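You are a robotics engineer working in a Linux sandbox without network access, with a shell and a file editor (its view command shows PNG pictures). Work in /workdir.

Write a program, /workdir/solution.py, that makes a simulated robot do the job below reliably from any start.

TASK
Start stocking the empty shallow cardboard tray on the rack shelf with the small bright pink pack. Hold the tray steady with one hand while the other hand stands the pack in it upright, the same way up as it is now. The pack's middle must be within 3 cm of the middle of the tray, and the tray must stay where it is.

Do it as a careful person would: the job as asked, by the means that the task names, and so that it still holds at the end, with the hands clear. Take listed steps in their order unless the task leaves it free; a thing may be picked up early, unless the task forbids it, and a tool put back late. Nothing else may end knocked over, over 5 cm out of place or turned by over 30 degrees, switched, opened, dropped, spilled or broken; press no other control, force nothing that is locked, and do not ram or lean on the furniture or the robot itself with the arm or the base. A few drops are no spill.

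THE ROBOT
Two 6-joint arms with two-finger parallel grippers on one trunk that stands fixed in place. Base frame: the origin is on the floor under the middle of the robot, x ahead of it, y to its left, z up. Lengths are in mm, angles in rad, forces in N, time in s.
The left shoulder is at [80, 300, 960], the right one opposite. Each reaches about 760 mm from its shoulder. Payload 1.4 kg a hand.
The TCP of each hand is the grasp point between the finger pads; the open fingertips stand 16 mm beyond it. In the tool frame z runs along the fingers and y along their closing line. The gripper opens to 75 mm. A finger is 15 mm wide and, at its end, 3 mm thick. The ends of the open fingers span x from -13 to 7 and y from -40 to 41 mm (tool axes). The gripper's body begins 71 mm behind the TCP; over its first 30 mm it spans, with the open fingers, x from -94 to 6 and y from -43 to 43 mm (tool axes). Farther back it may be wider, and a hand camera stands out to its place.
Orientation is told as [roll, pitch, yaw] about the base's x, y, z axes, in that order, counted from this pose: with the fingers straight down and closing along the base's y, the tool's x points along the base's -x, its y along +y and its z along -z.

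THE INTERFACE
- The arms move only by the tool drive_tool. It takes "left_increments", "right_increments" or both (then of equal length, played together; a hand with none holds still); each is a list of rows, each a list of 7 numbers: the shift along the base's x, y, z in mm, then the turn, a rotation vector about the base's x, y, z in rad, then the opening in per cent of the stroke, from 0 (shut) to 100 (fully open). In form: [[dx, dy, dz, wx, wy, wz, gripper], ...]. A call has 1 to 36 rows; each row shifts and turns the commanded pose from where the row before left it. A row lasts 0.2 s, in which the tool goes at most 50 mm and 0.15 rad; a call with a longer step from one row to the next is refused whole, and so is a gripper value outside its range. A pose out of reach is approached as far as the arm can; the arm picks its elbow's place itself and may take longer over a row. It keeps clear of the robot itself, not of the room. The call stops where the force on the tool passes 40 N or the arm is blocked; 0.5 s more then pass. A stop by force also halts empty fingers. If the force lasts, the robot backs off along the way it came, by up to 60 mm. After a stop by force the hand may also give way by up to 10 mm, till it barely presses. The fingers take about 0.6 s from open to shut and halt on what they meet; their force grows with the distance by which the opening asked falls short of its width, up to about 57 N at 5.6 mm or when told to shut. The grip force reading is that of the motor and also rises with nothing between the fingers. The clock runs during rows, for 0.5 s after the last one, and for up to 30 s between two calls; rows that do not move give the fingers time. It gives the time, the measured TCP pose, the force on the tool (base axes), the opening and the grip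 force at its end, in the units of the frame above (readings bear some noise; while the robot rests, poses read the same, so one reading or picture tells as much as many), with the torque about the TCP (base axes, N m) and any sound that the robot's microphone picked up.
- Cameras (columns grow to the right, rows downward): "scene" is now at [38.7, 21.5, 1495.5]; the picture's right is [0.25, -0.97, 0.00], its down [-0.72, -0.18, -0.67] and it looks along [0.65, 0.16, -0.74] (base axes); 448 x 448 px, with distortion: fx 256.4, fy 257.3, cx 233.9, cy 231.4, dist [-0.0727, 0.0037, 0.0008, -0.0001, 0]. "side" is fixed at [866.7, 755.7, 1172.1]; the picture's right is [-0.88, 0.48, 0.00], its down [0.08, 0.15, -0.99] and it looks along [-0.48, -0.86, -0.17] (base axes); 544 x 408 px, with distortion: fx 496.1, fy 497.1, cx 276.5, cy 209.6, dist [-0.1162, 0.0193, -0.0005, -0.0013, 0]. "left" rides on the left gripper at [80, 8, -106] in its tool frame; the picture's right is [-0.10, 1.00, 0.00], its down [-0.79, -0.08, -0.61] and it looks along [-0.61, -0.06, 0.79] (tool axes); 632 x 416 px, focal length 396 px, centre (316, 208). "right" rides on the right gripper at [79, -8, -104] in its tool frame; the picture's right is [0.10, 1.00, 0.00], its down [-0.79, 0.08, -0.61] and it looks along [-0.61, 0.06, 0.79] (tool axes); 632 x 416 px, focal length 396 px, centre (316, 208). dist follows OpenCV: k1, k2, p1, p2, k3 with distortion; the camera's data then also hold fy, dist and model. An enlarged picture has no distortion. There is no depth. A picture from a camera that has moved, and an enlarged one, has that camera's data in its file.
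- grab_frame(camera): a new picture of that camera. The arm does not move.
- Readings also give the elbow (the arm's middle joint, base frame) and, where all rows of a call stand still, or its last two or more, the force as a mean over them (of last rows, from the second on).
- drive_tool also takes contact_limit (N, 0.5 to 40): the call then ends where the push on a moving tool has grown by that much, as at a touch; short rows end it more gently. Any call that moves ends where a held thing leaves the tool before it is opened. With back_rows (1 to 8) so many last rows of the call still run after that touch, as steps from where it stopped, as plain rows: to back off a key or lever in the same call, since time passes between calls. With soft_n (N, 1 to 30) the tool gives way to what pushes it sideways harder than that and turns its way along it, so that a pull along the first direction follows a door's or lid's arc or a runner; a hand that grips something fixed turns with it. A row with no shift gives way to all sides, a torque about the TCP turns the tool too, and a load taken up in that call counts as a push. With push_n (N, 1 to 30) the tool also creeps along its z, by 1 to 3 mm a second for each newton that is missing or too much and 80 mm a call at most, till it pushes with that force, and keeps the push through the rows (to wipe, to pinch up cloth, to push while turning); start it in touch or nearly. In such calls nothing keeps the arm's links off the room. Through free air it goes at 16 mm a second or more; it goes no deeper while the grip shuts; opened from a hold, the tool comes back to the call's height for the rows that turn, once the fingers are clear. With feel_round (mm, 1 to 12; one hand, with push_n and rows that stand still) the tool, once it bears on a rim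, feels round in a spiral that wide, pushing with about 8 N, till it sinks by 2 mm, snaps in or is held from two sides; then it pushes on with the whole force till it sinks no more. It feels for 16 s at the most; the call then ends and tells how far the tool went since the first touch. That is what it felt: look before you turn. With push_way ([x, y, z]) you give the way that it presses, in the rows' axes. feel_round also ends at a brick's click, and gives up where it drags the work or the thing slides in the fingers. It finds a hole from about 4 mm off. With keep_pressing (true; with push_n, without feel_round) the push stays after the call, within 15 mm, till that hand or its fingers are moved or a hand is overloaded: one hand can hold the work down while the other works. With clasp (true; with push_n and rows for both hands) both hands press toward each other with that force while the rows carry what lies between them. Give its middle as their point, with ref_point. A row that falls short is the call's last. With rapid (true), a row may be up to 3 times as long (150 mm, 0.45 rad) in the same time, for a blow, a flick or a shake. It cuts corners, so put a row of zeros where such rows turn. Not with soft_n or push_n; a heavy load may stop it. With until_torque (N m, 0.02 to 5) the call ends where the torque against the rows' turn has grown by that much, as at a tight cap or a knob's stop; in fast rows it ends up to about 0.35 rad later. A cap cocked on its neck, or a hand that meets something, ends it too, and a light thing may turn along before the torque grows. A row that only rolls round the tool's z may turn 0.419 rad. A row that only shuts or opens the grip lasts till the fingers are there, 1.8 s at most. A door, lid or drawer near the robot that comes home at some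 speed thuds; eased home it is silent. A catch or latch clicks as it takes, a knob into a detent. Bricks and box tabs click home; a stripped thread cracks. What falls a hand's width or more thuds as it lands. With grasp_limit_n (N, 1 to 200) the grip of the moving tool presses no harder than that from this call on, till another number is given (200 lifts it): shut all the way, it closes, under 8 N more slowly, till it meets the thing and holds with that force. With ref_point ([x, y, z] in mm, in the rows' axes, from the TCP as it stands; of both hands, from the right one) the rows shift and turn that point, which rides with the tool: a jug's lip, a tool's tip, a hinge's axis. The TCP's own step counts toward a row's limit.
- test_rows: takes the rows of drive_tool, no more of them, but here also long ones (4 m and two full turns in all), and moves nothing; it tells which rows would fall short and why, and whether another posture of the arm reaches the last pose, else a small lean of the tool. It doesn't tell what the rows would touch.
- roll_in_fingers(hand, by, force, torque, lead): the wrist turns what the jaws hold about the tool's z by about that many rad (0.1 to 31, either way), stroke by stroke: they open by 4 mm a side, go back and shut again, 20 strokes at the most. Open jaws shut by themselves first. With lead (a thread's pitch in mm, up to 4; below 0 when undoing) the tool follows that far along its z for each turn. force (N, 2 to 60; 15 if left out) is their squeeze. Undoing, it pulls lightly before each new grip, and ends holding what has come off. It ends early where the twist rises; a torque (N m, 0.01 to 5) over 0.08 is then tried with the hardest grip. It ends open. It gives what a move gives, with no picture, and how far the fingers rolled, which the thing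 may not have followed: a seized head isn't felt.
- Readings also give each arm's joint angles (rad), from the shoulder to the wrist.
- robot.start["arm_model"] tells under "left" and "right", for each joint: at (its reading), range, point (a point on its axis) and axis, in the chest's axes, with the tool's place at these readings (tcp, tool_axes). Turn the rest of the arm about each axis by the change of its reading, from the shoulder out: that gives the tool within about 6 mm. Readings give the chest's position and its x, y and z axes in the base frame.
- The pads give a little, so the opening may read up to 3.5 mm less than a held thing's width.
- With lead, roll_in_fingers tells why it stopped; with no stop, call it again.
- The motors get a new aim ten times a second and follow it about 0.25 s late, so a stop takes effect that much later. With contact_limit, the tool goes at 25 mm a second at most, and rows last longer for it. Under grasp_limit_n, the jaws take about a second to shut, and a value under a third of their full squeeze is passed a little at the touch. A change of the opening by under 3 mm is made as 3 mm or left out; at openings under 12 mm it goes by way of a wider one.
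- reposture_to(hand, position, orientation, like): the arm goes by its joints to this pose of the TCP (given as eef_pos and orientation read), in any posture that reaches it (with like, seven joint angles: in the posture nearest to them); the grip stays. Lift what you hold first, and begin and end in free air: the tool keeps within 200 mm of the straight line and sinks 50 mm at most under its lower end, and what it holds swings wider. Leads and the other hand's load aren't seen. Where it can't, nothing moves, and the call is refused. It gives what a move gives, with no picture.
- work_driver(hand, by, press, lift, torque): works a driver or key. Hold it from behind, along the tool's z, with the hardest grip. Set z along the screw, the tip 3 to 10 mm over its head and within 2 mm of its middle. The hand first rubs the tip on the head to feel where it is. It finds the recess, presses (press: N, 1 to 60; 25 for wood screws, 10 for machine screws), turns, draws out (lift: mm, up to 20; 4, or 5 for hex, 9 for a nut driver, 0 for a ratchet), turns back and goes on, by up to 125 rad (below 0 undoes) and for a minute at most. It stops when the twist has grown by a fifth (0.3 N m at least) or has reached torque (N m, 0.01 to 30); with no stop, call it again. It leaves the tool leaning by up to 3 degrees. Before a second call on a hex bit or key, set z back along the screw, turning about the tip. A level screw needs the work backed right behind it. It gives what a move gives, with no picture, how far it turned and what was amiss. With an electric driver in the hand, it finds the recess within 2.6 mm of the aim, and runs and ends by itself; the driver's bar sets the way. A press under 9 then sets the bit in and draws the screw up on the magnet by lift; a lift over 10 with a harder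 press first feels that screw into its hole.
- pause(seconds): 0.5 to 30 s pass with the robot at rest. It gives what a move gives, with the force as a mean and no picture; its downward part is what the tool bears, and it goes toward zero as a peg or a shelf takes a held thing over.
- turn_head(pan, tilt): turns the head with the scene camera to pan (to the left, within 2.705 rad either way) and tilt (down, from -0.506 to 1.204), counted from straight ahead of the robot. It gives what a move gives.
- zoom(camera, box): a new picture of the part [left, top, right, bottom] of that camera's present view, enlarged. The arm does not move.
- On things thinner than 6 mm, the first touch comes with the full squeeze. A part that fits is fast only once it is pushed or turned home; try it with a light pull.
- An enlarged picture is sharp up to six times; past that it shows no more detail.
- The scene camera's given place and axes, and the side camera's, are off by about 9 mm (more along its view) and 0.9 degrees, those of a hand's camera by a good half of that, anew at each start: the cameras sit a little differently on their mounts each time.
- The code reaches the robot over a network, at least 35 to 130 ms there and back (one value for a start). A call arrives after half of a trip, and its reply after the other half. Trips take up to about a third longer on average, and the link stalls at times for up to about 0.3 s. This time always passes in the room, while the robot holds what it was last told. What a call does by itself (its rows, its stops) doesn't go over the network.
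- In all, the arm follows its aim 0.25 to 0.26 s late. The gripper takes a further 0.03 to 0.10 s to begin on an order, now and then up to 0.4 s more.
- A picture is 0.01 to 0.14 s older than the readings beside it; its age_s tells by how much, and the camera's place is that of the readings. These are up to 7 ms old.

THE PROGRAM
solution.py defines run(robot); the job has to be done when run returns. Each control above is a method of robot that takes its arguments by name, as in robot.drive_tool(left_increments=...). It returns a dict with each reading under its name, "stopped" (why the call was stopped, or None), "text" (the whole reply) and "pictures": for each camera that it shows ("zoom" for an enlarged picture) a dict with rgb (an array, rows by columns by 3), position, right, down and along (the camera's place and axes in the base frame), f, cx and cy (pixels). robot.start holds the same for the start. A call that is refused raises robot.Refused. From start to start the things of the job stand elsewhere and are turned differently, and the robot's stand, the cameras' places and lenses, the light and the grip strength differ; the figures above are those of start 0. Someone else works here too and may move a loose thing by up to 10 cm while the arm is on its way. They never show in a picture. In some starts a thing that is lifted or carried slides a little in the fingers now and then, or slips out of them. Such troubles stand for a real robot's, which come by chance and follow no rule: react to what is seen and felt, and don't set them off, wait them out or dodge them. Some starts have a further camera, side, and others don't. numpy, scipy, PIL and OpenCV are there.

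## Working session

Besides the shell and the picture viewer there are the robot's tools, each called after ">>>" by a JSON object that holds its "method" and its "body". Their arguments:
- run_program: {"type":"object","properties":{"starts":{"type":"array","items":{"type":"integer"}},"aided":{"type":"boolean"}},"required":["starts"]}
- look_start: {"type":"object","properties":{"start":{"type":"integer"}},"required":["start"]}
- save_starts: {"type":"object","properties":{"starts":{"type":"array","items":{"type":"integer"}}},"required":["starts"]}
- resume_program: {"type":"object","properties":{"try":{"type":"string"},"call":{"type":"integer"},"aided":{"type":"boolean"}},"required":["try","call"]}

Start 0 reads:
time: 0.0
left_eef_pos: [306.3, 299.5, 884.7]
left_orientation: [-0.005, -0.004, -0.002]
left_ft_force: [-0.5, 0.1, -0.3]
left_moment: [-0.02, -0.01, -0.01]
left_opening: 75.0
left_grasp_force: 0.0
left_joint angles: [-0.002, 0.138, 0.0, 2.065, 0.935, 1.566, -0.005]
left_elbow: [116.0, 299.8, 1221.0]
right_eef_pos: [306.4, -300.9, 884.5]
right_orientation: [0.002, -0.003, 0.004]
right_ft_force: [-0.2, -0.7, 0.2]
right_moment: [-0.01, 0.02, 0.02]
right_opening: 75.0
right_grasp_force: 0.0
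right_joint angles: [-0.003, 0.14, 0.0, 2.065, 0.935, 1.569, -0.007]
right_elbow: [117.0, -299.9, 1221.0]
chest position: [-0.0, -0.1, 960.0]
chest axes: [[1.0, 0.0, 0.0], [0.0, 1.0, 0.0], [0.0, 0.0, 1.0]]
head pan, tilt: [0.248, 0.836]
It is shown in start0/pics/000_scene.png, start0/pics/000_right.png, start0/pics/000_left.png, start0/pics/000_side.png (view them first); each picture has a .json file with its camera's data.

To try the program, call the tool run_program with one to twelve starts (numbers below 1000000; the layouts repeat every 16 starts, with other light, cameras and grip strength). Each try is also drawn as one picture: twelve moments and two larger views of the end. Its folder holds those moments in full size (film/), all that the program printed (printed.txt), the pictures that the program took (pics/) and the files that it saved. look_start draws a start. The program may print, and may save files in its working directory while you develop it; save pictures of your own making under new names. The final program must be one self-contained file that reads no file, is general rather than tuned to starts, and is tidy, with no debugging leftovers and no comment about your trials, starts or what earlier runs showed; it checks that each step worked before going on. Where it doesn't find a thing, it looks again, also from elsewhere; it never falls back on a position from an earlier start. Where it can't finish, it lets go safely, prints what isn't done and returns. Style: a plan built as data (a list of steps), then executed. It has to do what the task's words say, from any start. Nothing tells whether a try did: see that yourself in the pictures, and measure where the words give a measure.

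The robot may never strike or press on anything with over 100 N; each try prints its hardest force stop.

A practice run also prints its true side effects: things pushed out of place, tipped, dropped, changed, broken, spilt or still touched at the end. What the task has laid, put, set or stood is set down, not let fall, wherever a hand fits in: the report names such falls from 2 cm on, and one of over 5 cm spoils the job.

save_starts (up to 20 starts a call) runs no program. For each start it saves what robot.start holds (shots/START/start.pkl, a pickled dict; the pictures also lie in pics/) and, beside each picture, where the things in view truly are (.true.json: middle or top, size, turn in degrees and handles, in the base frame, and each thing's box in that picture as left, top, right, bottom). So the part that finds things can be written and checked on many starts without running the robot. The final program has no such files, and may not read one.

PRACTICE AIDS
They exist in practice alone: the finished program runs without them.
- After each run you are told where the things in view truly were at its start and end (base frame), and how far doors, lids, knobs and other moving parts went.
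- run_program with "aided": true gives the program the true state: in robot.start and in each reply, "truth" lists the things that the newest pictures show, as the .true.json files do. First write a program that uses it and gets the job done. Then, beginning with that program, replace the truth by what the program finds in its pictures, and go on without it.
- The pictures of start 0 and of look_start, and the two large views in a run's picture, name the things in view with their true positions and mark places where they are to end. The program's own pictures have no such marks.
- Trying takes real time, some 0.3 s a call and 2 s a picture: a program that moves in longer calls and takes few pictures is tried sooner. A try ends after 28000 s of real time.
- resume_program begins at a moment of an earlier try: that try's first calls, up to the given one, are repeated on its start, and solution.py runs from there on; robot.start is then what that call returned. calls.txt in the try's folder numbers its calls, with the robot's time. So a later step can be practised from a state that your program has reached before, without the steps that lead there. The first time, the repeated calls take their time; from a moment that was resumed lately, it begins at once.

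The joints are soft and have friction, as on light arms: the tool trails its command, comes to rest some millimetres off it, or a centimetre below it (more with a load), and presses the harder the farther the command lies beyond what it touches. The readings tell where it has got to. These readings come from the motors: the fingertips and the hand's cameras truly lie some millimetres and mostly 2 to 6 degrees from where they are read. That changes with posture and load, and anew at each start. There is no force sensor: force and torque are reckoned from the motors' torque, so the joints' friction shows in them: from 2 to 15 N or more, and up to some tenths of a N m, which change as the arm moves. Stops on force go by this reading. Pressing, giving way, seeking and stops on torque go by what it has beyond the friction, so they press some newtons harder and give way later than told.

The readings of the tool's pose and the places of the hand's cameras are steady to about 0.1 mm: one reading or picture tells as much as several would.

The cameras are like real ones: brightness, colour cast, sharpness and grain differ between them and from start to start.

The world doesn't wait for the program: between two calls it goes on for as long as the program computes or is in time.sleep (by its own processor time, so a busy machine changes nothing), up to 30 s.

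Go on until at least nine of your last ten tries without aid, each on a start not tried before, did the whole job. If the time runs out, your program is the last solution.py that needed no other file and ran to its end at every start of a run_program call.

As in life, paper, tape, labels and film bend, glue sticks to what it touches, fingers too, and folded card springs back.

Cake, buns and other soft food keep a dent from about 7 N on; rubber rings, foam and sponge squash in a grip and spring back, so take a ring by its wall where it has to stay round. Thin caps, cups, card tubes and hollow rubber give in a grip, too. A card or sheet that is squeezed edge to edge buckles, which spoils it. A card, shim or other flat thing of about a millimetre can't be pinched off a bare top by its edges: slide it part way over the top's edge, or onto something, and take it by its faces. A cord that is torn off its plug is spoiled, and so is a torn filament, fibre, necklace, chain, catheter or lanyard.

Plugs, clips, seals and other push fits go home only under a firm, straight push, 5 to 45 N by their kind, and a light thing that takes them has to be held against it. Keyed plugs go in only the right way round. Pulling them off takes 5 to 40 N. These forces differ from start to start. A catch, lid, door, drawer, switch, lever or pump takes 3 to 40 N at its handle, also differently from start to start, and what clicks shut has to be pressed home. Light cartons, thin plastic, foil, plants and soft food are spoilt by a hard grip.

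```bash
cd /workdir; ls -laR . | head -60; cat start0/pics/*.json; nproc; free -g; python3 -c "import cv2, numpy, scipy; print(cv2.__version__, numpy.__version__, scipy.__version__)"
```

```text
.:
total 16
drwxr-xr-x  4 agent agent 4096 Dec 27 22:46 .
drwxr-xr-x 22 root  root  4096 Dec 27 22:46 ..
drwxr-xr-x  2 agent agent 4096 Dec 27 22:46 pics
drwxr-xr-x  3 agent agent 4096 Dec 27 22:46 start0

./pics:
total 8
drwxr-xr-x 2 agent agent 4096 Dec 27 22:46 .
drwxr-xr-x 4 agent agent 4096 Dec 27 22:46 ..

./start0:
total 12
drwxr-xr-x 3 agent agent 4096 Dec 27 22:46 .
drwxr-xr-x 4 agent agent 4096 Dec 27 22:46 ..
drwxr-xr-x 2 agent agent 4096 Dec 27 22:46 pics

./start0/pics:
total 1280
drwxr-xr-x 2 agent agent   4096 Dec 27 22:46 .
drwxr-xr-x 3 agent agent   4096 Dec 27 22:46 ..
-rw-r--r-- 1 agent agent    196 Jan  1  1970 000_left.json
-rw-r--r-- 1 agent agent 345256 Jan  1  1970 000_left.png
-rw-r--r-- 1 agent agent    194 Jan  1  1970 000_right.json
-rw-r--r-- 1 agent agent 331720 Jan  1  1970 000_right.png
-rw-r--r-- 1 agent agent    272 Jan  1  1970 000_scene.json
-rw-r--r-- 1 agent agent 285734 Jan  1  1970 000_scene.png
-rw-r--r-- 1 agent agent    275 Jan  1  1970 000_side.json
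-rw-r--r-- 1 agent agent 316144 Jan  1  1970 000_side.png
{"position": [226.6, 307.6, 990.1], "right": [0.0997, 0.995, -0.0041], "down": [0.7845, -0.0761, 0.6155], "along": [0.6121, -0.0646, -0.7881], "f": 395.8, "cx": 316.0, "cy": 208.0, "age_s": 0.041}{"position": [226.6, -308.6, 988.5], "right": [-0.1003, 0.995, 0.003], "down": [0.7843, 0.0772, 0.6155], "along": [0.6122, 0.0642, -0.7881], "f": 395.8, "cx": 316.0, "cy": 208.0, "age_s": 0.031}{"position": [38.7, 21.5, 1495.5], "right": [0.2457, -0.9693, 0.0], "down": [-0.7193, -0.1823, -0.6704], "along": [0.6498, 0.1647, -0.742], "f": 256.4, "cx": 233.9, "cy": 231.4, "fy": 257.3, "dist": [-0.0727, 0.0037, 0.0008, -0.0001, 0], "model": "radial", "age_s": 0.043}{"position": [866.7, 755.7, 1172.1], "right": [-0.8755, 0.4833, 0.0], "down": [0.081, 0.1467, -0.9859], "along": [-0.4765, -0.8631, -0.1676], "f": 496.1, "cx": 276.5, "cy": 209.6, "fy": 497.1, "dist": [-0.1162, 0.0193, -0.0005, -0.0013, 0], "model": "radial", "age_s": 0.115}2
               total        used        free      shared  buff/cache   available
Mem:               3           0           3           0           0           3
Swap:              0           0           0
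4.12.0 2.3.5 1.16.1
```

View /workdir/start0/pics/000_scene.png

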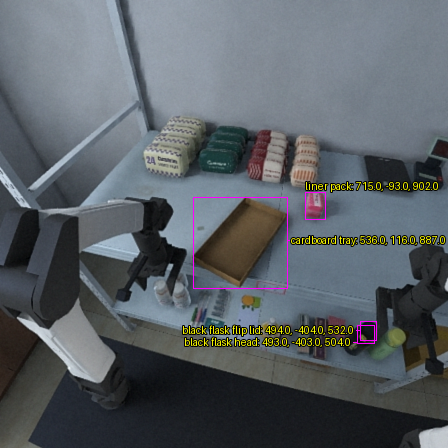

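View /workdir/start0/pics/000_right.png

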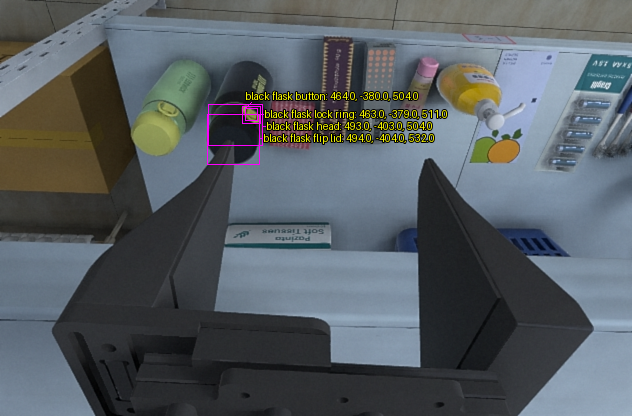

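View /workdir/start0/pics/000_left.png

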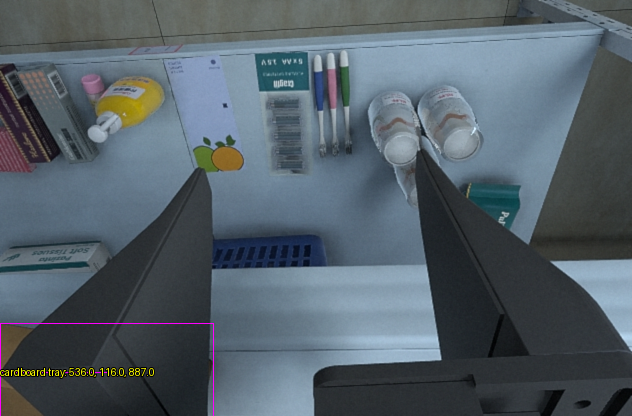

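View /workdir/start0/pics/000_side.png

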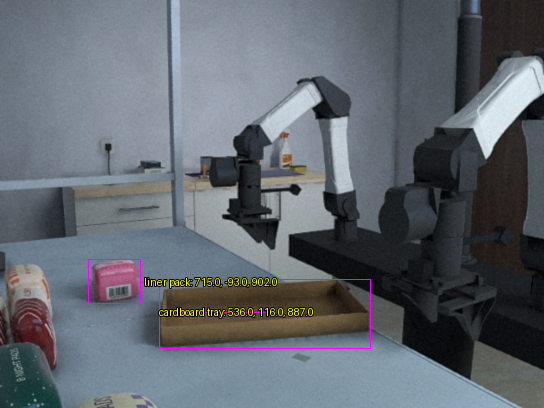

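>>> {"method": "save_starts", "body": {"starts": [0,1,2,3,4,5,6,7,8,9,10,11,12,13,14,15]}}

```text
shots/0: start.pkl, pics/000_scene.true.json, pics/000_right.true.json, pics/000_left.true.json, pics/000_side.true.json
shots/1: start.pkl, pics/000_scene.true.json, pics/000_right.true.json, pics/000_left.true.json, pics/000_side.true.json
shots/2: start.pkl, pics/000_scene.true.json, pics/000_right.true.json, pics/000_left.true.json, pics/000_side.true.json
shots/3: start.pkl, pics/000_scene.true.json, pics/000_right.true.json, pics/000_left.true.json, pics/000_side.true.json
shots/4: start.pkl, pics/000_scene.true.json, pics/000_right.true.json, pics/000_left.true.json, pics/000_side.true.json
shots/5: start.pkl, pics/000_scene.true.json, pics/000_right.true.json, pics/000_left.true.json, pics/000_side.true.json
shots/6: start.pkl, pics/000_scene.true.json, pics/000_right.true.json, pics/000_left.true.json, pics/000_side.true.json
shots/7: start.pkl, pics/000_scene.true.json, pics/000_right.true.json, pics/000_left.true.json, pics/000_side.true.json
shots/8: start.pkl, pics/000_scene.true.json, pics/000_right.true.json, pics/000_left.true.json, pics/000_side.true.json
shots/9: start.pkl, pics/000_scene.true.json, pics/000_right.true.json, pics/000_left.true.json, pics/000_side.true.json
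shots/10: start.pkl, pics/000_scene.true.json, pics/000_right.true.json, pics/000_left.true.json, pics/000_side.true.json
shots/11: start.pkl, pics/000_scene.true.json, pics/000_right.true.json, pics/000_left.true.json, pics/000_side.true.json
shots/12: start.pkl, pics/000_scene.true.json, pics/000_right.true.json, pics/000_left.true.json, pics/000_side.true.json
shots/13: start.pkl, pics/000_scene.true.json, pics/000_right.true.json, pics/000_left.true.json, pics/000_side.true.json
shots/14: start.pkl, pics/000_scene.true.json, pics/000_right.true.json, pics/000_left.true.json, pics/000_side.true.json
shots/15: start.pkl, pics/000_scene.true.json, pics/000_right.true.json, pics/000_left.true.json, pics/000_side.true.json
```

```bash
cd /workdir; ls -R shots/0; cat shots/0/pics/000_scene.true.json; echo; python3 -c "
import pickle
d=pickle.load(open('shots/0/start.pkl','rb'))
for k,v in d.items():
    if k=='pictures':
        for c,p in v.items():
            print(c,{a:(b if a!='rgb' else b.shape) for a,b in p.items()})
    else: print(k,repr(v))
"
```

```text
shots/0:
pics
start.pkl

shots/0/pics:
000_left.json
000_left.png
000_left.true.json
000_right.json
000_right.png
000_right.true.json
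000_scene.json
000_scene.png
000_scene.true.json
000_side.json
000_side.png
000_side.true.json
{"time_s": 0.0, "things": [{"name": "cardboard tray", "centre": [536.0, 116.0, 887.0], "size": [300.0, 160.0, 30.0], "yaw": -18.0, "tilt": 0, "foot_top_z": [872.0, 902.0], "box": [193, 197, 287, 288]}, {"name": "liner pack", "centre": [715.0, -93.0, 902.0], "size": [73.0, 52.0, 59.0], "yaw": 1.0, "tilt": 0, "foot_top_z": [872.0, 931.0], "box": [305, 192, 325, 219]}, {"name": "delivery tray", "top": [536.0, 116.0, 876.0], "size": [294.0, 154.0], "yaw": -18.0}, {"name": "black flask flip lid", "centre": [494.0, -404.0, 532.0], "handles": [[469.0, -384.0, 532.0]], "moves": "turns", "axis": [0.62, 0.79, 0.0], "pivot": [523.0, -427.0, 517.0], "now": 0.5, "shut_open": [0.0, 125.0], "box": [360, 321, 376, 340]}, {"name": "black flask lock ring", "centre": [463.0, -379.0, 511.0], "handles": [[463.0, -379.0, 520.0]], "moves": "turns", "axis": [-0.62, -0.79, 0.0], "pivot": [463.0, -379.0, 497.0], "now": 0.0, "shut_open": [0.0, 120.0]}, {"name": "black flask button", "centre": [464.0, -380.0, 504.0], "handles": [[461.0, -378.0, 504.0]], "moves": "slides", "axis": [0.79, -0.62, 0.0], "now": -0.0, "shut_open": [0.0, 3.0]}, {"name": "black flask head", "centre": [493.0, -403.0, 504.0], "size": [71.0, 71.0, 39.0], "yaw": -128.0, "tilt": 0, "foot_top_z": [485.0, 524.0], "box": [357, 325, 374, 343]}]}
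stopped None
text 'time: 0.0\nleft_eef_pos: [306.3, 299.5, 884.7]\nleft_orientation: [-0.005, -0.004, -0.002]\nleft_ft_force: [-0.5, 0.1, -0.3]\nleft_moment: [-0.02, -0.01, -0.01]\nleft_opening: 75.0\nleft_grasp_force: 0.0\nleft_joint angles: [-0.002, 0.138, 0.0, 2.065, 0.935, 1.566, -0.005]\nleft_elbow: [116.0, 299.8, 1221.0]\nright_eef_pos: [306.4, -300.9, 884.5]\nright_orientation: [0.002, -0.003, 0.004]\nright_ft_force: [-0.2, -0.7, 0.2]\nright_moment: [-0.01, 0.02, 0.02]\nright_opening: 75.0\nright_grasp_force: 0.0\nright_joint angles: [-0.003, 0.14, 0.0, 2.065, 0.935, 1.569, -0.007]\nright_elbow: [117.0, -299.9, 1221.0]\nchest position: [-0.0, -0.1, 960.0]\nchest axes: [[1.0, 0.0, 0.0], [0.0, 1.0, 0.0], [0.0, 0.0, 1.0]]\nhead pan, tilt: [0.248, 0.836]'
time 0.0
left_eef_pos [306.3, 299.5, 884.7]
left_orientation [-0.005, -0.004, -0.002]
left_ft_force [-0.5, 0.1, -0.3]
left_moment [-0.02, -0.01, -0.01]
left_opening 75.0
left_grasp_force 0.0
left_joint angles [-0.002, 0.138, 0.0, 2.065, 0.935, 1.566, -0.005]
left_elbow [116.0, 299.8, 1221.0]
right_eef_pos [306.4, -300.9, 884.5]
right_orientation [0.002, -0.003, 0.004]
right_ft_force [-0.2, -0.7, 0.2]
right_moment [-0.01, 0.02, 0.02]
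right_opening 75.0
right_grasp_force 0.0
right_joint angles [-0.003, 0.14, 0.0, 2.065, 0.935, 1.569, -0.007]
right_elbow [117.0, -299.9, 1221.0]
chest position [-0.0, -0.1, 960.0]
chest axes [[1.0, 0.0, 0.0], [0.0, 1.0, 0.0], [0.0, 0.0, 1.0]]
head pan, tilt [0.248, 0.836]
scene {'position': array([  38.7,   21.5, 1495.5]), 'right': array([ 0.2457, -0.9693,  0.    ]), 'down': array([-0.7193, -0.1823, -0.6704]), 'along': array([ 0.6498,  0.1647, -0.742 ]), 'f': 256.4, 'cx': 233.9, 'cy': 231.4, 'fy': 257.3, 'dist': array([-0.0727,  0.0037,  0.0008, -0.0001,  0.    ]), 'model': 'radial', 'age_s': 0.043, 'rgb': (448, 448, 3)}
right {'position': array([ 226.6, -308.6,  988.5]), 'right': array([-0.1003,  0.995 ,  0.003 ]), 'down': array([0.7843, 0.0772, 0.6155]), 'along': array([ 0.6122,  0.0642, -0.7881]), 'f': 395.8, 'cx': 316.0, 'cy': 208.0, 'age_s': 0.031, 'rgb': (416, 632, 3)}
left {'position': array([226.6, 307.6, 990.1]), 'right': array([ 0.0997,  0.995 , -0.0041]), 'down': array([ 0.7845, -0.0761,  0.6155]), 'along': array([ 0.6121, -0.0646, -0.7881]), 'f': 395.8, 'cx': 316.0, 'cy': 208.0, 'age_s': 0.041, 'rgb': (416, 632, 3)}
side {'position': array([ 866.7,  755.7, 1172.1]), 'right': array([-0.8755,  0.4833,  0.    ]), 'down': array([ 0.081 ,  0.1467, -0.9859]), 'along': array([-0.4765, -0.8631, -0.1676]), 'f': 496.1, 'cx': 276.5, 'cy': 209.6, 'fy': 497.1, 'dist': array([-0.1162,  0.0193, -0.0005, -0.0013,  0.    ]), 'model': 'radial', 'age_s': 0.115, 'rgb': (408, 544, 3)}
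arm_model {'left': {'at': [-0.00175, 0.13823, 0.0, 2.0642, 0.93602, 1.56486, -0.00436], 'range': [[-2.58309, 3.01942], [-1.53589, 2.05949], [0.0, 0.0], [0.03491, 3.05433], [-1.53589, 1.53589], [0.03491, 3.10669], [-2.05949, 2.05949]], 'point': [[60.0, 300.0, -40.9], [80.0, 300.0, 0.0], [80.0, 300.0, 0.0], [116.4, 300.1, 261.5], [349.5, 300.5, 165.2], [389.3, 300.6, 91.4], [349.9, 300.3, 56.0]], 'axis': [[0.0, 0.0, -1.0], [-0.0018, 1.0, 0.0], [0.0, 0.0, 0.0], [-0.0018, 1.0, 0.0], [-0.0018, 1.0, 0.0], [1.0, 0.0018, 0.0031], [-0.0031, 0.0059, 1.0]], 'slides': [False, False, False, False, False, False, False], 'tcp': [306.3, 299.7, -75.2], 'tool_axes': [[-1.0, 0.0026, -0.0031], [0.0026, 1.0, -0.0059], [0.0031, -0.0059, -1.0]]}, 'right': {'at': [-0.00349, 0.13893, 0.0, 2.06455, 0.9348, 1.56853, -0.00628], 'range': [[-2.58309, 3.01942], [-1.53589, 2.05949], [0.0, 0.0], [0.03491, 3.05433], [-1.53589, 1.53589], [0.03491, 3.10669], [-2.05949, 2.05949]], 'point': [[60.0, -300.0, -40.9], [80.0, -300.0, 0.0], [80.0, -300.0, 0.0], [116.6, -300.2, 261.5], [349.6, -301.0, 165.0], [389.4, -301.2, 91.1], [350.0, -300.9, 55.7]], 'axis': [[0.0, 0.0, 1.0], [0.0035, 1.0, 0.0], [0.0, 0.0, 0.0], [0.0035, 1.0, 0.0], [0.0035, 1.0, 0.0], [-1.0, 0.0035, -0.0032], [0.0032, 0.0023, -1.0]], 'slides': [False, False, False, False, False, False, False], 'tcp': [306.4, -300.8, -75.5], 'tool_axes': [[-1.0, -0.0027, -0.0032], [-0.0027, 1.0, 0.0022], [0.0032, 0.0023, -1.0]]}}
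```

```bash
cd /workdir; mkdir -p dev; cat > dev/summ.py <<'E'
import pickle, json, sys, glob, os
import numpy as np
from PIL import Image
ids=[int(a) for a in sys.argv[1:]] or sorted(int(os.path.basename(p)) for p in glob.glob('shots/*'))
for s in ids:
    d=pickle.load(open(f'shots/{s}/start.pkl','rb'))
    t=json.load(open(f'shots/{s}/pics/000_scene.true.json'))
    print(s, list(d['pictures']), d['left_eef_pos'], d['right_eef_pos'], d['head pan, tilt'], d['chest position'], d['pictures']['scene']['position'], d['pictures']['scene']['f'],d['pictures']['scene']['rgb'].shape)
    for th in t['things']:
        if 'flask' in th['name'] or 'delivery' in th['name']: continue
        print('    ',{k:v for k,v in th.items() if k not in('handles',)})
E
python3 dev/summ.py
python3 - <<'E'
from PIL import Image
for k in range(2):
    W=Image.new('RGB',(448*4,448*2))
    for i in range(8):
        W.paste(Image.open(f'/workdir/shots/{k*8+i}/pics/000_scene.png'),((i%4)*448,(i//4)*448))
    W.save(f'/workdir/dev/m{k}.png')
E
```

```text
0 ['scene', 'right', 'left', 'side'] [306.3, 299.5, 884.7] [306.4, -300.9, 884.5] [0.248, 0.836] [-0.0, -0.1, 960.0] [  38.7   21.5 1495.5] 256.4 (448, 448, 3)
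     {'name': 'cardboard tray', 'centre': [536.0, 116.0, 887.0], 'size': [300.0, 160.0, 30.0], 'yaw': -18.0, 'tilt': 0, 'foot_top_z': [872.0, 902.0], 'box': [193, 197, 287, 288]}
     {'name': 'liner pack', 'centre': [715.0, -93.0, 902.0], 'size': [73.0, 52.0, 59.0], 'yaw': 1.0, 'tilt': 0, 'foot_top_z': [872.0, 931.0], 'box': [305, 192, 325, 219]}
1 ['scene', 'right', 'left', 'side'] [307.0, 300.0, 885.6] [306.2, -300.7, 884.7] [0.309, 1.044] [0.1, 0.1, 960.0] [  23.9   22.3 1478.7] 231.9 (448, 448, 3)
     {'name': 'cardboard tray', 'centre': [515.0, 177.0, 887.0], 'size': [300.0, 160.0, 30.0], 'yaw': 97.0, 'tilt': 0, 'foot_top_z': [872.0, 902.0], 'box': [194, 160, 288, 214]}
     {'name': 'liner pack', 'centre': [672.0, -16.0, 902.0], 'size': [73.0, 52.0, 59.0], 'yaw': 159.0, 'tilt': 0, 'foot_top_z': [872.0, 931.0], 'box': [293, 148, 318, 176]}
2 ['scene', 'right', 'left', 'side'] [305.9, 301.6, 1033.4] [237.8, -461.3, 1034.2] [0.356, 0.939] [-0.2, 0.1, 959.9] [  29.9   28.2 1486.9] 223.9 (448, 448, 3)
     {'name': 'cardboard tray', 'centre': [432.0, 230.0, 887.0], 'size': [300.0, 160.0, 30.0], 'yaw': -100.0, 'tilt': 0, 'foot_top_z': [872.0, 902.0], 'box': [165, 199, 268, 271]}
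     {'name': 'liner pack', 'centre': [596.0, 172.0, 902.0], 'size': [73.0, 52.0, 59.0], 'yaw': -175.0, 'tilt': 0, 'foot_top_z': [872.0, 931.0], 'box': [239, 184, 257, 210]}
3 ['scene', 'right', 'left', 'side'] [305.9, 300.4, 884.2] [306.4, -299.9, 884.2] [0.222, 1.07] [-0.0, 0.0, 959.9] [  23.5   15.7 1476.8] 222.7 (448, 448, 3)
     {'name': 'cardboard tray', 'centre': [443.0, 13.0, 887.0], 'size': [300.0, 160.0, 30.0], 'yaw': 73.0, 'tilt': 0, 'foot_top_z': [872.0, 902.0], 'box': [212, 176, 319, 257]}
     {'name': 'liner pack', 'centre': [630.0, -51.0, 902.0], 'size': [73.0, 52.0, 59.0], 'yaw': 144.0, 'tilt': 0, 'foot_top_z': [872.0, 931.0], 'box': [279, 158, 304, 185]}
4 ['scene', 'right', 'left', 'side'] [306.3, 299.9, 1032.9] [237.7, -461.4, 1034.1] [0.3, 0.997] [0.0, 0.0, 959.8] [  27.4   22.7 1482.3] 244.5 (448, 448, 3)
     {'name': 'cardboard tray', 'centre': [441.0, 58.0, 887.0], 'size': [300.0, 160.0, 30.0], 'yaw': -174.0, 'tilt': 0, 'foot_top_z': [872.0, 902.0], 'box': [227, 188, 293, 285]}
     {'name': 'liner pack', 'centre': [669.0, 38.0, 902.0], 'size': [73.0, 52.0, 59.0], 'yaw': -82.0, 'tilt': 0, 'foot_top_z': [872.0, 931.0], 'box': [272, 165, 298, 188]}
5 ['scene', 'right', 'left', 'side'] [308.2, 298.4, 884.2] [304.3, -300.4, 884.1] [-0.187, 0.803] [0.0, 0.1, 960.0] [  41.8  -16.5 1498.4] 242.4 (448, 448, 3)
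     {'name': 'cardboard tray', 'centre': [479.0, 18.0, 887.0], 'size': [300.0, 160.0, 30.0], 'yaw': 156.0, 'tilt': 0, 'foot_top_z': [872.0, 902.0], 'box': [145, 231, 228, 327]}
     {'name': 'liner pack', 'centre': [717.0, -39.0, 902.0], 'size': [73.0, 52.0, 59.0], 'yaw': -9.0, 'tilt': 0, 'foot_top_z': [872.0, 931.0], 'box': [194, 204, 209, 227]}
6 ['scene', 'right', 'left', 'side'] [306.7, 300.1, 884.7] [308.0, -299.6, 884.4] [-0.365, 0.806] [-0.1, -0.0, 959.9] [  37.4  -31.8 1498.1] 236.4 (448, 448, 3)
     {'name': 'cardboard tray', 'centre': [487.0, -61.0, 887.0], 'size': [300.0, 160.0, 30.0], 'yaw': -90.0, 'tilt': 0, 'foot_top_z': [872.0, 902.0], 'box': [138, 234, 245, 308]}
     {'name': 'liner pack', 'centre': [653.0, -79.0, 902.0], 'size': [73.0, 52.0, 59.0], 'yaw': 82.0, 'tilt': 0, 'foot_top_z': [872.0, 931.0], 'box': [172, 216, 196, 239]}
7 ['scene', 'right', 'left', 'side'] [304.8, 301.1, 884.6] [306.9, -297.6, 884.8] [0.155, 0.972] [-0.0, 0.0, 959.9] [  31.6   12.1 1484.1] 251.0 (448, 448, 3)
     {'name': 'cardboard tray', 'centre': [454.0, 7.0, 887.0], 'size': [300.0, 160.0, 30.0], 'yaw': -87.0, 'tilt': 0, 'foot_top_z': [872.0, 902.0], 'box': [204, 204, 318, 263]}
     {'name': 'liner pack', 'centre': [593.0, 15.0, 902.0], 'size': [73.0, 52.0, 59.0], 'yaw': -178.0, 'tilt': 0, 'foot_top_z': [872.0, 931.0], 'box': [254, 178, 272, 207]}
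8 ['scene', 'right', 'left', 'side'] [305.9, 302.4, 885.3] [305.4, -300.6, 884.2] [0.38, 0.925] [-0.0, -0.1, 960.1] [  30.    30.3 1488. ] 266.2 (448, 448, 3)
     {'name': 'cardboard tray', 'centre': [473.0, 201.0, 887.0], 'size': [300.0, 160.0, 30.0], 'yaw': -96.0, 'tilt': 0, 'foot_top_z': [872.0, 902.0], 'box': [187, 181, 296, 266]}
     {'name': 'liner pack', 'centre': [670.0, 105.0, 902.0], 'size': [73.0, 52.0, 59.0], 'yaw': 22.0, 'tilt': 0, 'foot_top_z': [872.0, 931.0], 'box': [279, 166, 299, 194]}
9 ['scene', 'right', 'left', 'side'] [308.7, 299.7, 885.3] [306.2, -300.5, 884.5] [0.164, 0.934] [0.1, -0.1, 960.0] [  34.2   13.2 1487.3] 256.9 (448, 448, 3)
     {'name': 'cardboard tray', 'centre': [443.0, 21.0, 887.0], 'size': [300.0, 160.0, 30.0], 'yaw': 92.0, 'tilt': 0, 'foot_top_z': [872.0, 902.0], 'box': [195, 213, 310, 277]}
     {'name': 'liner pack', 'centre': [667.0, 51.0, 902.0], 'size': [73.0, 52.0, 59.0], 'yaw': -103.0, 'tilt': 0, 'foot_top_z': [872.0, 931.0], 'box': [241, 171, 267, 196]}
10 ['scene', 'right', 'left', 'side'] [305.2, 298.2, 886.7] [306.0, -299.8, 884.2] [0.178, 0.792] [-0.0, 0.1, 960.0] [  42.6   15.9 1499.3] 225.5 (448, 448, 3)
     {'name': 'cardboard tray', 'centre': [452.0, 12.0, 887.0], 'size': [300.0, 160.0, 30.0], 'yaw': 106.0, 'tilt': 0, 'foot_top_z': [872.0, 902.0], 'box': [206, 249, 310, 305]}
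     {'name': 'liner pack', 'centre': [694.0, -60.0, 902.0], 'size': [73.0, 52.0, 59.0], 'yaw': 145.0, 'tilt': 0, 'foot_top_z': [872.0, 931.0], 'box': [270, 211, 292, 236]}
11 ['scene', 'right', 'left', 'side'] [301.8, 298.1, 887.2] [308.0, -300.2, 884.3] [-0.129, 1.091] [-0.1, 0.0, 960.0] [  23.1   -9.  1475.4] 237.0 (448, 448, 3)
     {'name': 'cardboard tray', 'centre': [530.0, 66.0, 887.0], 'size': [300.0, 160.0, 30.0], 'yaw': -6.0, 'tilt': 0, 'foot_top_z': [872.0, 902.0], 'box': [148, 142, 209, 223]}
     {'name': 'liner pack', 'centre': [489.0, -144.0, 902.0], 'size': [73.0, 52.0, 59.0], 'yaw': 123.0, 'tilt': 0, 'foot_top_z': [872.0, 931.0], 'box': [236, 165, 264, 195]}
12 ['scene', 'right', 'left', 'side'] [302.5, 300.1, 888.5] [307.0, -301.4, 884.6] [0.136, 0.763] [0.0, 0.1, 960.2] [  44.7   12.4 1502.1] 278.1 (448, 448, 3)
     {'name': 'cardboard tray', 'centre': [485.0, 31.0, 887.0], 'size': [300.0, 160.0, 30.0], 'yaw': 102.0, 'tilt': 0, 'foot_top_z': [872.0, 902.0], 'box': [188, 261, 312, 325]}
     {'name': 'liner pack', 'centre': [754.0, -93.0, 902.0], 'size': [73.0, 52.0, 59.0], 'yaw': -134.0, 'tilt': 0, 'foot_top_z': [872.0, 931.0], 'box': [281, 210, 306, 238]}
13 ['scene', 'right', 'left', 'side'] [307.1, 299.8, 885.3] [306.8, -299.9, 884.4] [-0.07, 0.986] [0.0, -0.1, 960.1] [  31.3   -5.5 1483.1] 246.7 (448, 448, 3)
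     {'name': 'cardboard tray', 'centre': [525.0, 88.0, 887.0], 'size': [300.0, 160.0, 30.0], 'yaw': 89.0, 'tilt': 0, 'foot_top_z': [872.0, 902.0], 'box': [141, 180, 246, 231]}
     {'name': 'liner pack', 'centre': [664.0, -133.0, 902.0], 'size': [73.0, 52.0, 59.0], 'yaw': -179.0, 'tilt': 0, 'foot_top_z': [872.0, 931.0], 'box': [253, 152, 271, 179]}
14 ['scene', 'right', 'left', 'side'] [238.2, 461.0, 1033.5] [292.7, -375.9, 884.3] [-0.234, 0.904] [-0.2, 0.1, 959.9] [  35.   -19.2 1489.7] 271.7 (448, 448, 3)
     {'name': 'cardboard tray', 'centre': [425.0, -175.0, 887.0], 'size': [300.0, 160.0, 30.0], 'yaw': 92.0, 'tilt': 0, 'foot_top_z': [872.0, 902.0], 'box': [193, 208, 320, 288]}
     {'name': 'liner pack', 'centre': [595.0, -125.0, 902.0], 'size': [73.0, 52.0, 59.0], 'yaw': -29.0, 'tilt': 0, 'foot_top_z': [872.0, 931.0], 'box': [211, 185, 233, 216]}
15 ['scene', 'right', 'left', 'side'] [306.5, 302.5, 885.5] [306.3, -301.9, 884.6] [-0.251, 1.012] [-0.1, 0.2, 960.0] [  27.4  -18.9 1481.2] 233.1 (448, 448, 3)
     {'name': 'cardboard tray', 'centre': [450.0, -3.0, 887.0], 'size': [300.0, 160.0, 30.0], 'yaw': 95.0, 'tilt': 0, 'foot_top_z': [872.0, 902.0], 'box': [138, 187, 247, 259]}
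     {'name': 'liner pack', 'centre': [623.0, 0.0, 902.0], 'size': [73.0, 52.0, 59.0], 'yaw': -22.0, 'tilt': 0, 'foot_top_z': [872.0, 931.0], 'box': [171, 163, 193, 190]}
```

View /workdir/dev/m0.png

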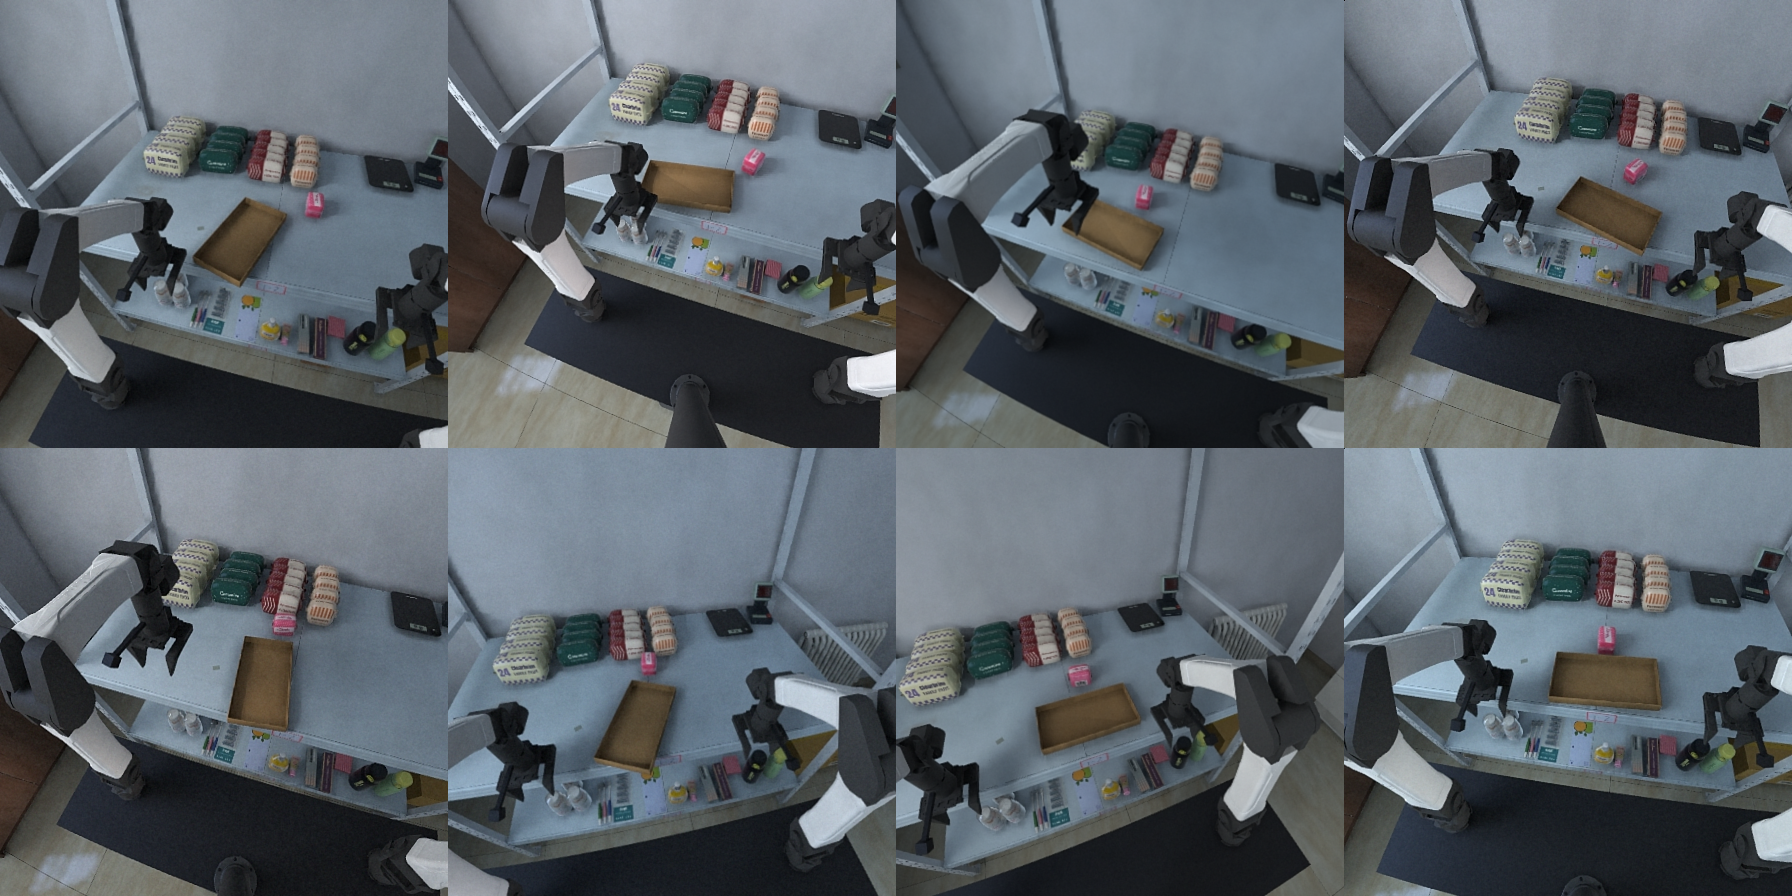

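View /workdir/dev/m1.png

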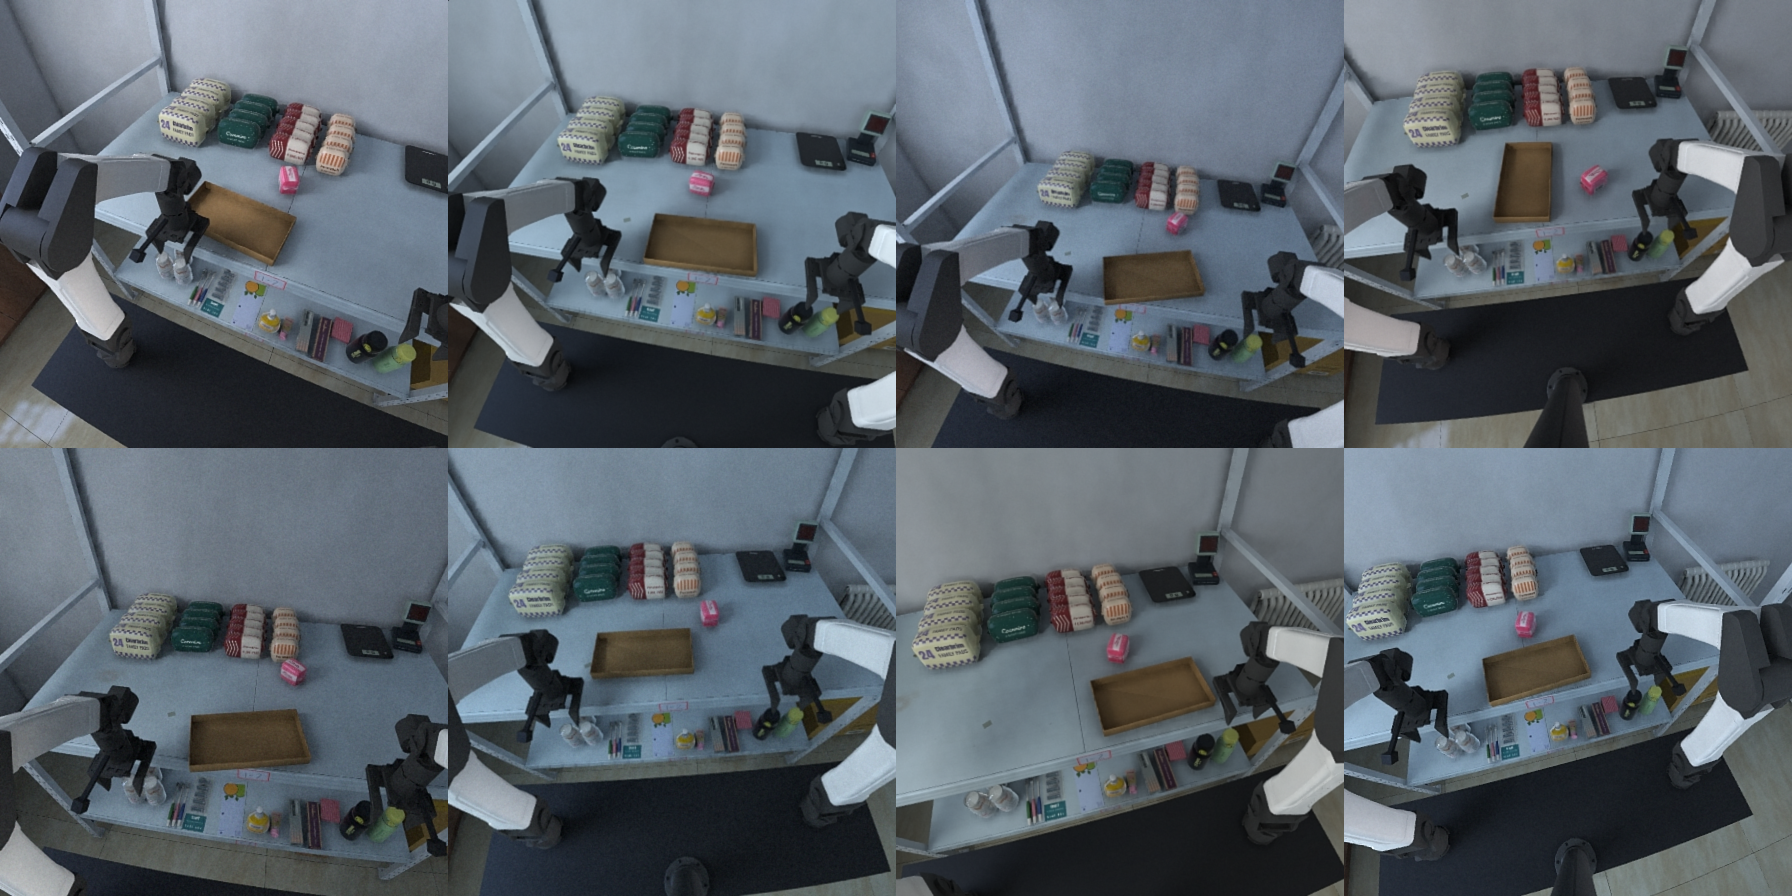

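```bash
cd /workdir; cat > solution.py <<'E'
import numpy as np, pickle
from PIL import Image
def run(robot):
    def z(cam, box, name):
        r = robot.zoom(camera=cam, box=box)
        p = r['pictures']['zoom']
        print(name, {k:(v if k!='rgb' else v.shape) for k,v in p.items()}, list(r['pictures']))
        return r
    r=z('scene',[278,168,353,243],'pack')
    print(r['text'])
    z('scene',[170,170,310,310],'tray')
    z('side',[200,140,320,260],'rgrip')
    z('side',[360,160,544,360],'lgrip')
    z('side',[70,235,160,325],'packside')
    z('scene',[100,190,210,310],'lgrip')
    r=robot.drive_tool(right_increments=[[0,0,30,0,0,0,100]]*4)
    print(r['text']); print(list(r['pictures']), [k for k in r])
    r=robot.test_rows(right_increments=[[200,100,0,0,-0.9,0,100],[200,100,-80,0,0,0,100]])
    print(r['text']); print([k for k in r])
    r=robot.drive_tool(right_increments=[[20,10,0,0,-0.1,0,100]]*9)
    print(r['text'])
    r=robot.pause(seconds=1)
    print(r['text'])
    r=robot.grab_frame(camera='side')
    print(r['text'])
E
```

```text
(no output)
```

>>> {"method": "run_program", "body": {"starts": [0], "aided": true}}

```text
start 0: the program ran to its end; ended at 6 s after 11 calls; force stops 0; side effects: none; picture: runs/002_start0/film.png
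truly, at the start (base frame, mm): cardboard tray middle [536.0, 116.0, 887.0], turned -18.0 degrees; liner pack middle [715.0, -93.0, 902.0], turned 1.0 degrees; delivery tray top [536.0, 116.0, 876.0], turned -18.0 degrees; black flask flip lid middle [494.0, -404.0, 532.0], turned to 0.5 degrees (shut 0.0, open 125.0); black flask lock ring middle [463.0, -379.0, 511.0], turned to 0.0 degrees (shut 0.0, open 120.0); black flask button middle [464.0, -380.0, 504.0], slid to -0.0 (shut 0.0, open 3.0); black flask head middle [493.0, -403.0, 504.0], turned -128.0 degrees
truly, at the end (base frame, mm): cardboard tray middle [536.0, 116.0, 887.0], turned -18.0 degrees; liner pack middle [715.0, -93.0, 902.0], turned 1.0 degrees; delivery tray top [536.0, 116.0, 876.0], turned -18.0 degrees; day pad pack middle [860.0, -46.0, 914.0], turned -87.0 degrees
truly, parts that move: black flask flip lid turns from 0 (shut) to 125 (open) degrees: 0.5 at the start, 0.5 to 0.5 on the way, 0.5 at the end; black flask lock ring turns from 0 (shut) to 120 (open) degrees: 0 at the start, 0 to 0 on the way, 0 at the end; black flask button slides from 0 (shut) to 3 (open) mm: -0 at the start, -0 to -0 on the way, -0 at the end
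about the tool's z of: [2.094, -2.094]
chest position: [-0.0, -0.1, 960.0]
chest axes: [[1.0, 0.0, 0.0], [0.0, 1.0, 0.0], [0.0, 0.0, 1.0]]
head pan, tilt: [0.248, 0.836]
[] ['stopped', 'text', 'time', 'left_eef_pos', 'left_orientation', 'left_ft_force', 'left_moment', 'left_opening', 'left_grasp_force', 'left_joint angles', 'left_elbow', 'right_eef_pos', 'right_orientation', 'right_ft_force', 'right_moment', 'right_opening', 'right_grasp_force', 'right_joint angles', 'right_elbow', "right joints allow a turn about the tool's z of", 'chest position', 'chest axes', 'head pan, tilt', 'truth', 'pictures']
right hand would fall short: row 2 (row 2: the arm is stretched; short by 8.0 mm and 0.0 rad; no clear posture reaches the last pose from here; it does with the tool turned by [0.122, -0.192, 0.14] rad about the base axes)
['stopped', 'text', 'right hand would fall short', 'truth', 'pictures']
time: 4.5
left_eef_pos: [306.3, 299.5, 884.7]
left_orientation: [-0.005, -0.004, -0.002]
left_ft_force: [-0.2, 0.3, 0.6]
left_moment: [-0.03, 0.01, -0.01]
left_opening: 75.0
left_grasp_force: 0.0
left_joint angles: [-0.002, 0.138, 0.0, 2.065, 0.935, 1.566, -0.005]
left_elbow: [116.0, 299.8, 1221.0]
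right_eef_pos: [485.8, -211.5, 1010.3]
right_orientation: [0.012, -0.911, -0.003]
right_ft_force: [-0.2, -0.3, 1.0]
right_moment: [0.02, 0.11, 0.03]
right_opening: 75.0
right_grasp_force: 0.0
right_joint angles: [0.264, 0.017, 0.0, 1.916, 0.312, 1.768, 0.166]
right_elbow: [84.0, -294.0, 1224.0]
right joints allow a turn about the tool's z of: [1.92, -2.269]
chest position: [-0.0, -0.1, 960.0]
chest axes: [[1.0, 0.0, 0.0], [0.0, 1.0, 0.0], [0.0, 0.0, 1.0]]
head pan, tilt: [0.248, 0.836]
time: 6.1
left_eef_pos: [306.3, 299.5, 884.7]
left_orientation: [-0.005, -0.004, -0.002]
left_ft_force: [0.6, 0.8, -0.3]
left_mean force: [0.05, 0.17, 0.08]
left_moment: [-0.03, 0.01, 0.01]
left_opening: 75.0
left_grasp_force: 0.1
left_joint angles: [-0.002, 0.138, 0.0, 2.065, 0.935, 1.566, -0.005]
left_elbow: [116.0, 299.8, 1221.0]
right_eef_pos: [485.3, -211.1, 1008.9]
right_orientation: [0.012, -0.91, -0.002]
right_ft_force: [-0.6, -0.1, 1.1]
right_mean force: [-0.09, -0.7, 1.71]
right_moment: [0.03, 0.07, 0.02]
right_opening: 75.0
right_grasp_force: 0.0
right_joint angles: [0.264, 0.017, 0.0, 1.918, 0.311, 1.768, 0.166]
right_elbow: [84.0, -294.0, 1224.0]
chest position: [-0.0, -0.1, 960.0]
chest axes: [[1.0, 0.0, 0.0], [0.0, 1.0, 0.0], [0.0, 0.0, 1.0]]
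head pan, tilt: [0.248, 0.836]
taken
```

```bash
cd /workdir; ls runs/002_start0 runs/002_start0/*/; cat runs/002_start0/calls.txt | cut -c1-200; head -c 2500 runs/002_start0/printed.txt
cat > dev/mosaic.py <<'E'
import sys
from PIL import Image
out=sys.argv[1]; cols=int(sys.argv[2]); w=int(sys.argv[3]); fs=sys.argv[4:]
ims=[Image.open(f).convert('RGB') for f in fs]
ims=[i.resize((w,int(i.height*w/i.width)),Image.LANCZOS) for i in ims]
rows=[ims[i:i+cols] for i in range(0,len(ims),cols)]
H=sum(max(i.height for i in r) for r in rows)
W=Image.new('RGB',(w*cols,H)); y=0
for r in rows:
    for k,i in enumerate(r): W.paste(i,(k*w,y))
    y+=max(i.height for i in r)
W.save(out)
E
```

```text
runs/002_start0:
calls.txt
film
film.png
pics
printed.txt
solution.py

runs/002_start0/film/:
00_0s.png
01_0s.png
02_0s.png
03_6s.png
04_6s.png
05_6s.png
06_6s.png
07_6s.png
08_6s.png
09_6s.png
10_6s.png
11_6s.png

runs/002_start0/pics/:
000_left.json
000_left.png
000_right.json
000_right.png
000_scene.json
000_scene.png
000_side.json
000_side.png
001_zoom.json
001_zoom.png
002_zoom.json
002_zoom.png
003_zoom.json
003_zoom.png
004_zoom.json
004_zoom.png
005_zoom.json
005_zoom.png
006_zoom.json
006_zoom.png
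012_side.json
012_side.png
1 0.1 s zoom
2 0.2 s zoom
3 0.3 s zoom
4 0.4 s zoom
5 0.5 s zoom
6 0.6 s zoom
7 2.0 s drive_tool
8 2.1 s test_rows
9 4.5 s drive_tool
10 6.1 s pause
11 6.2 s grab_frame
pack {'position': array([  38.7,   21.5, 1495.5]), 'right': array([ 0.2457, -0.9693,  0.    ]), 'down': array([-0.7193, -0.1823, -0.6704]), 'along': array([ 0.6498,  0.1647, -0.742 ]), 'f': 1482.2, 'cx': -255.8, 'cy': 376.5, 'age_s': 0.023, 'rgb': (448, 448, 3)} ['zoom']
5.78 times; it has an f, cx and cy of its own
tray {'position': array([  38.7,   21.5, 1495.5]), 'right': array([ 0.2457, -0.9693,  0.    ]), 'down': array([-0.7193, -0.1823, -0.6704]), 'along': array([ 0.6498,  0.1647, -0.742 ]), 'f': 810.8, 'cx': 204.1, 'cy': 196.5, 'age_s': 0.032, 'rgb': (448, 448, 3)} ['zoom']
rgrip {'position': array([ 866.7,  755.7, 1172.1]), 'right': array([-0.8755,  0.4833,  0.    ]), 'down': array([ 0.081 ,  0.1467, -0.9859]), 'along': array([-0.4765, -0.8631, -0.1676]), 'f': 1689.9, 'cx': 328.4, 'cy': 237.5, 'age_s': 0.072, 'rgb': (410, 544, 3)} ['zoom']
lgrip {'position': array([ 866.7,  755.7, 1172.1]), 'right': array([-0.8755,  0.4833,  0.    ]), 'down': array([ 0.081 ,  0.1467, -0.9859]), 'along': array([-0.4765, -0.8631, -0.1676]), 'f': 972.3, 'cx': -34.2, 'cy': 100.5, 'age_s': 0.105, 'rgb': (410, 544, 3)} ['zoom']
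packside {'position': array([ 866.7,  755.7, 1172.1]), 'right': array([-0.8755,  0.4833,  0.    ]), 'down': array([ 0.081 ,  0.1467, -0.9859]), 'along': array([-0.4765, -0.8631, -0.1676]), 'f': 2191.0, 'cx': 998.4, 'cy': -112.7, 'age_s': 0.081, 'rgb': (410, 544, 3)} ['zoom']
lgrip {'position': array([  38.7,   21.5, 1495.5]), 'right': array([ 0.2457, -0.9693,  0.    ]), 'down': array([-0.7193, -0.1823, -0.6704]), 'along': array([ 0.6498,  0.1647, -0.742 ]), 'f': 936.8, 'cx': 518.9, 'cy': 154.3, 'age_s': 0.019, 'rgb': (448, 448, 3)} ['zoom']
time: 2.0
left_eef_pos: [306.3, 299.6, 884.7]
left_orientation: [-0.005, -0.004, -0.002]
left_ft_force: [0.6, 0.2, -0.4]
left_moment: [0.0, 0.0, -0.01]
left_opening: 75.0
left_grasp_force: 0.0
left_joint angles: [-0.002, 0.138, 0.0, 2.065, 0.935, 1.566, -0.005]
left_elbow: [116.0, 299.8, 1221.0]
right_eef_pos: [303.6, -300.3, 1001.2]
right_orientation: [0.001, 0.011, 0.003]
right_ft_force: [-3.7, -0.4, -3.0]
right_moment: [0.03, -0.03, -0.01]
right_opening: 75.0
right_grasp_force: 0.1
right_joint angles: [-0.002, 0.07, 0.0, 1.67, 1.412, 1.569, -0.005]
right_elbow: [99.0, -300.1, 1223.0]
right joints allow a turn about the tool's z of: [2.094, -2.094]
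chest position: [-0.0, -0.1, 960.0]
chest axes: [[1.0, 0.0, 0.0], [0.0, 1.0, 0.0], [0.0, 0.0, 1.0]]
head pan, tilt: [0.248, 0.836]
[] ['stopped', 'text', 'time', '
```

```bash
cd /workdir; p=runs/002_start0/pics; python3 dev/mosaic.py dev/m.png 3 544 $p/001_zoom.png $p/002_zoom.png $p/006_zoom.png $p/003_zoom.png $p/004_zoom.png $p/005_zoom.png
```

```text
(no output)
```

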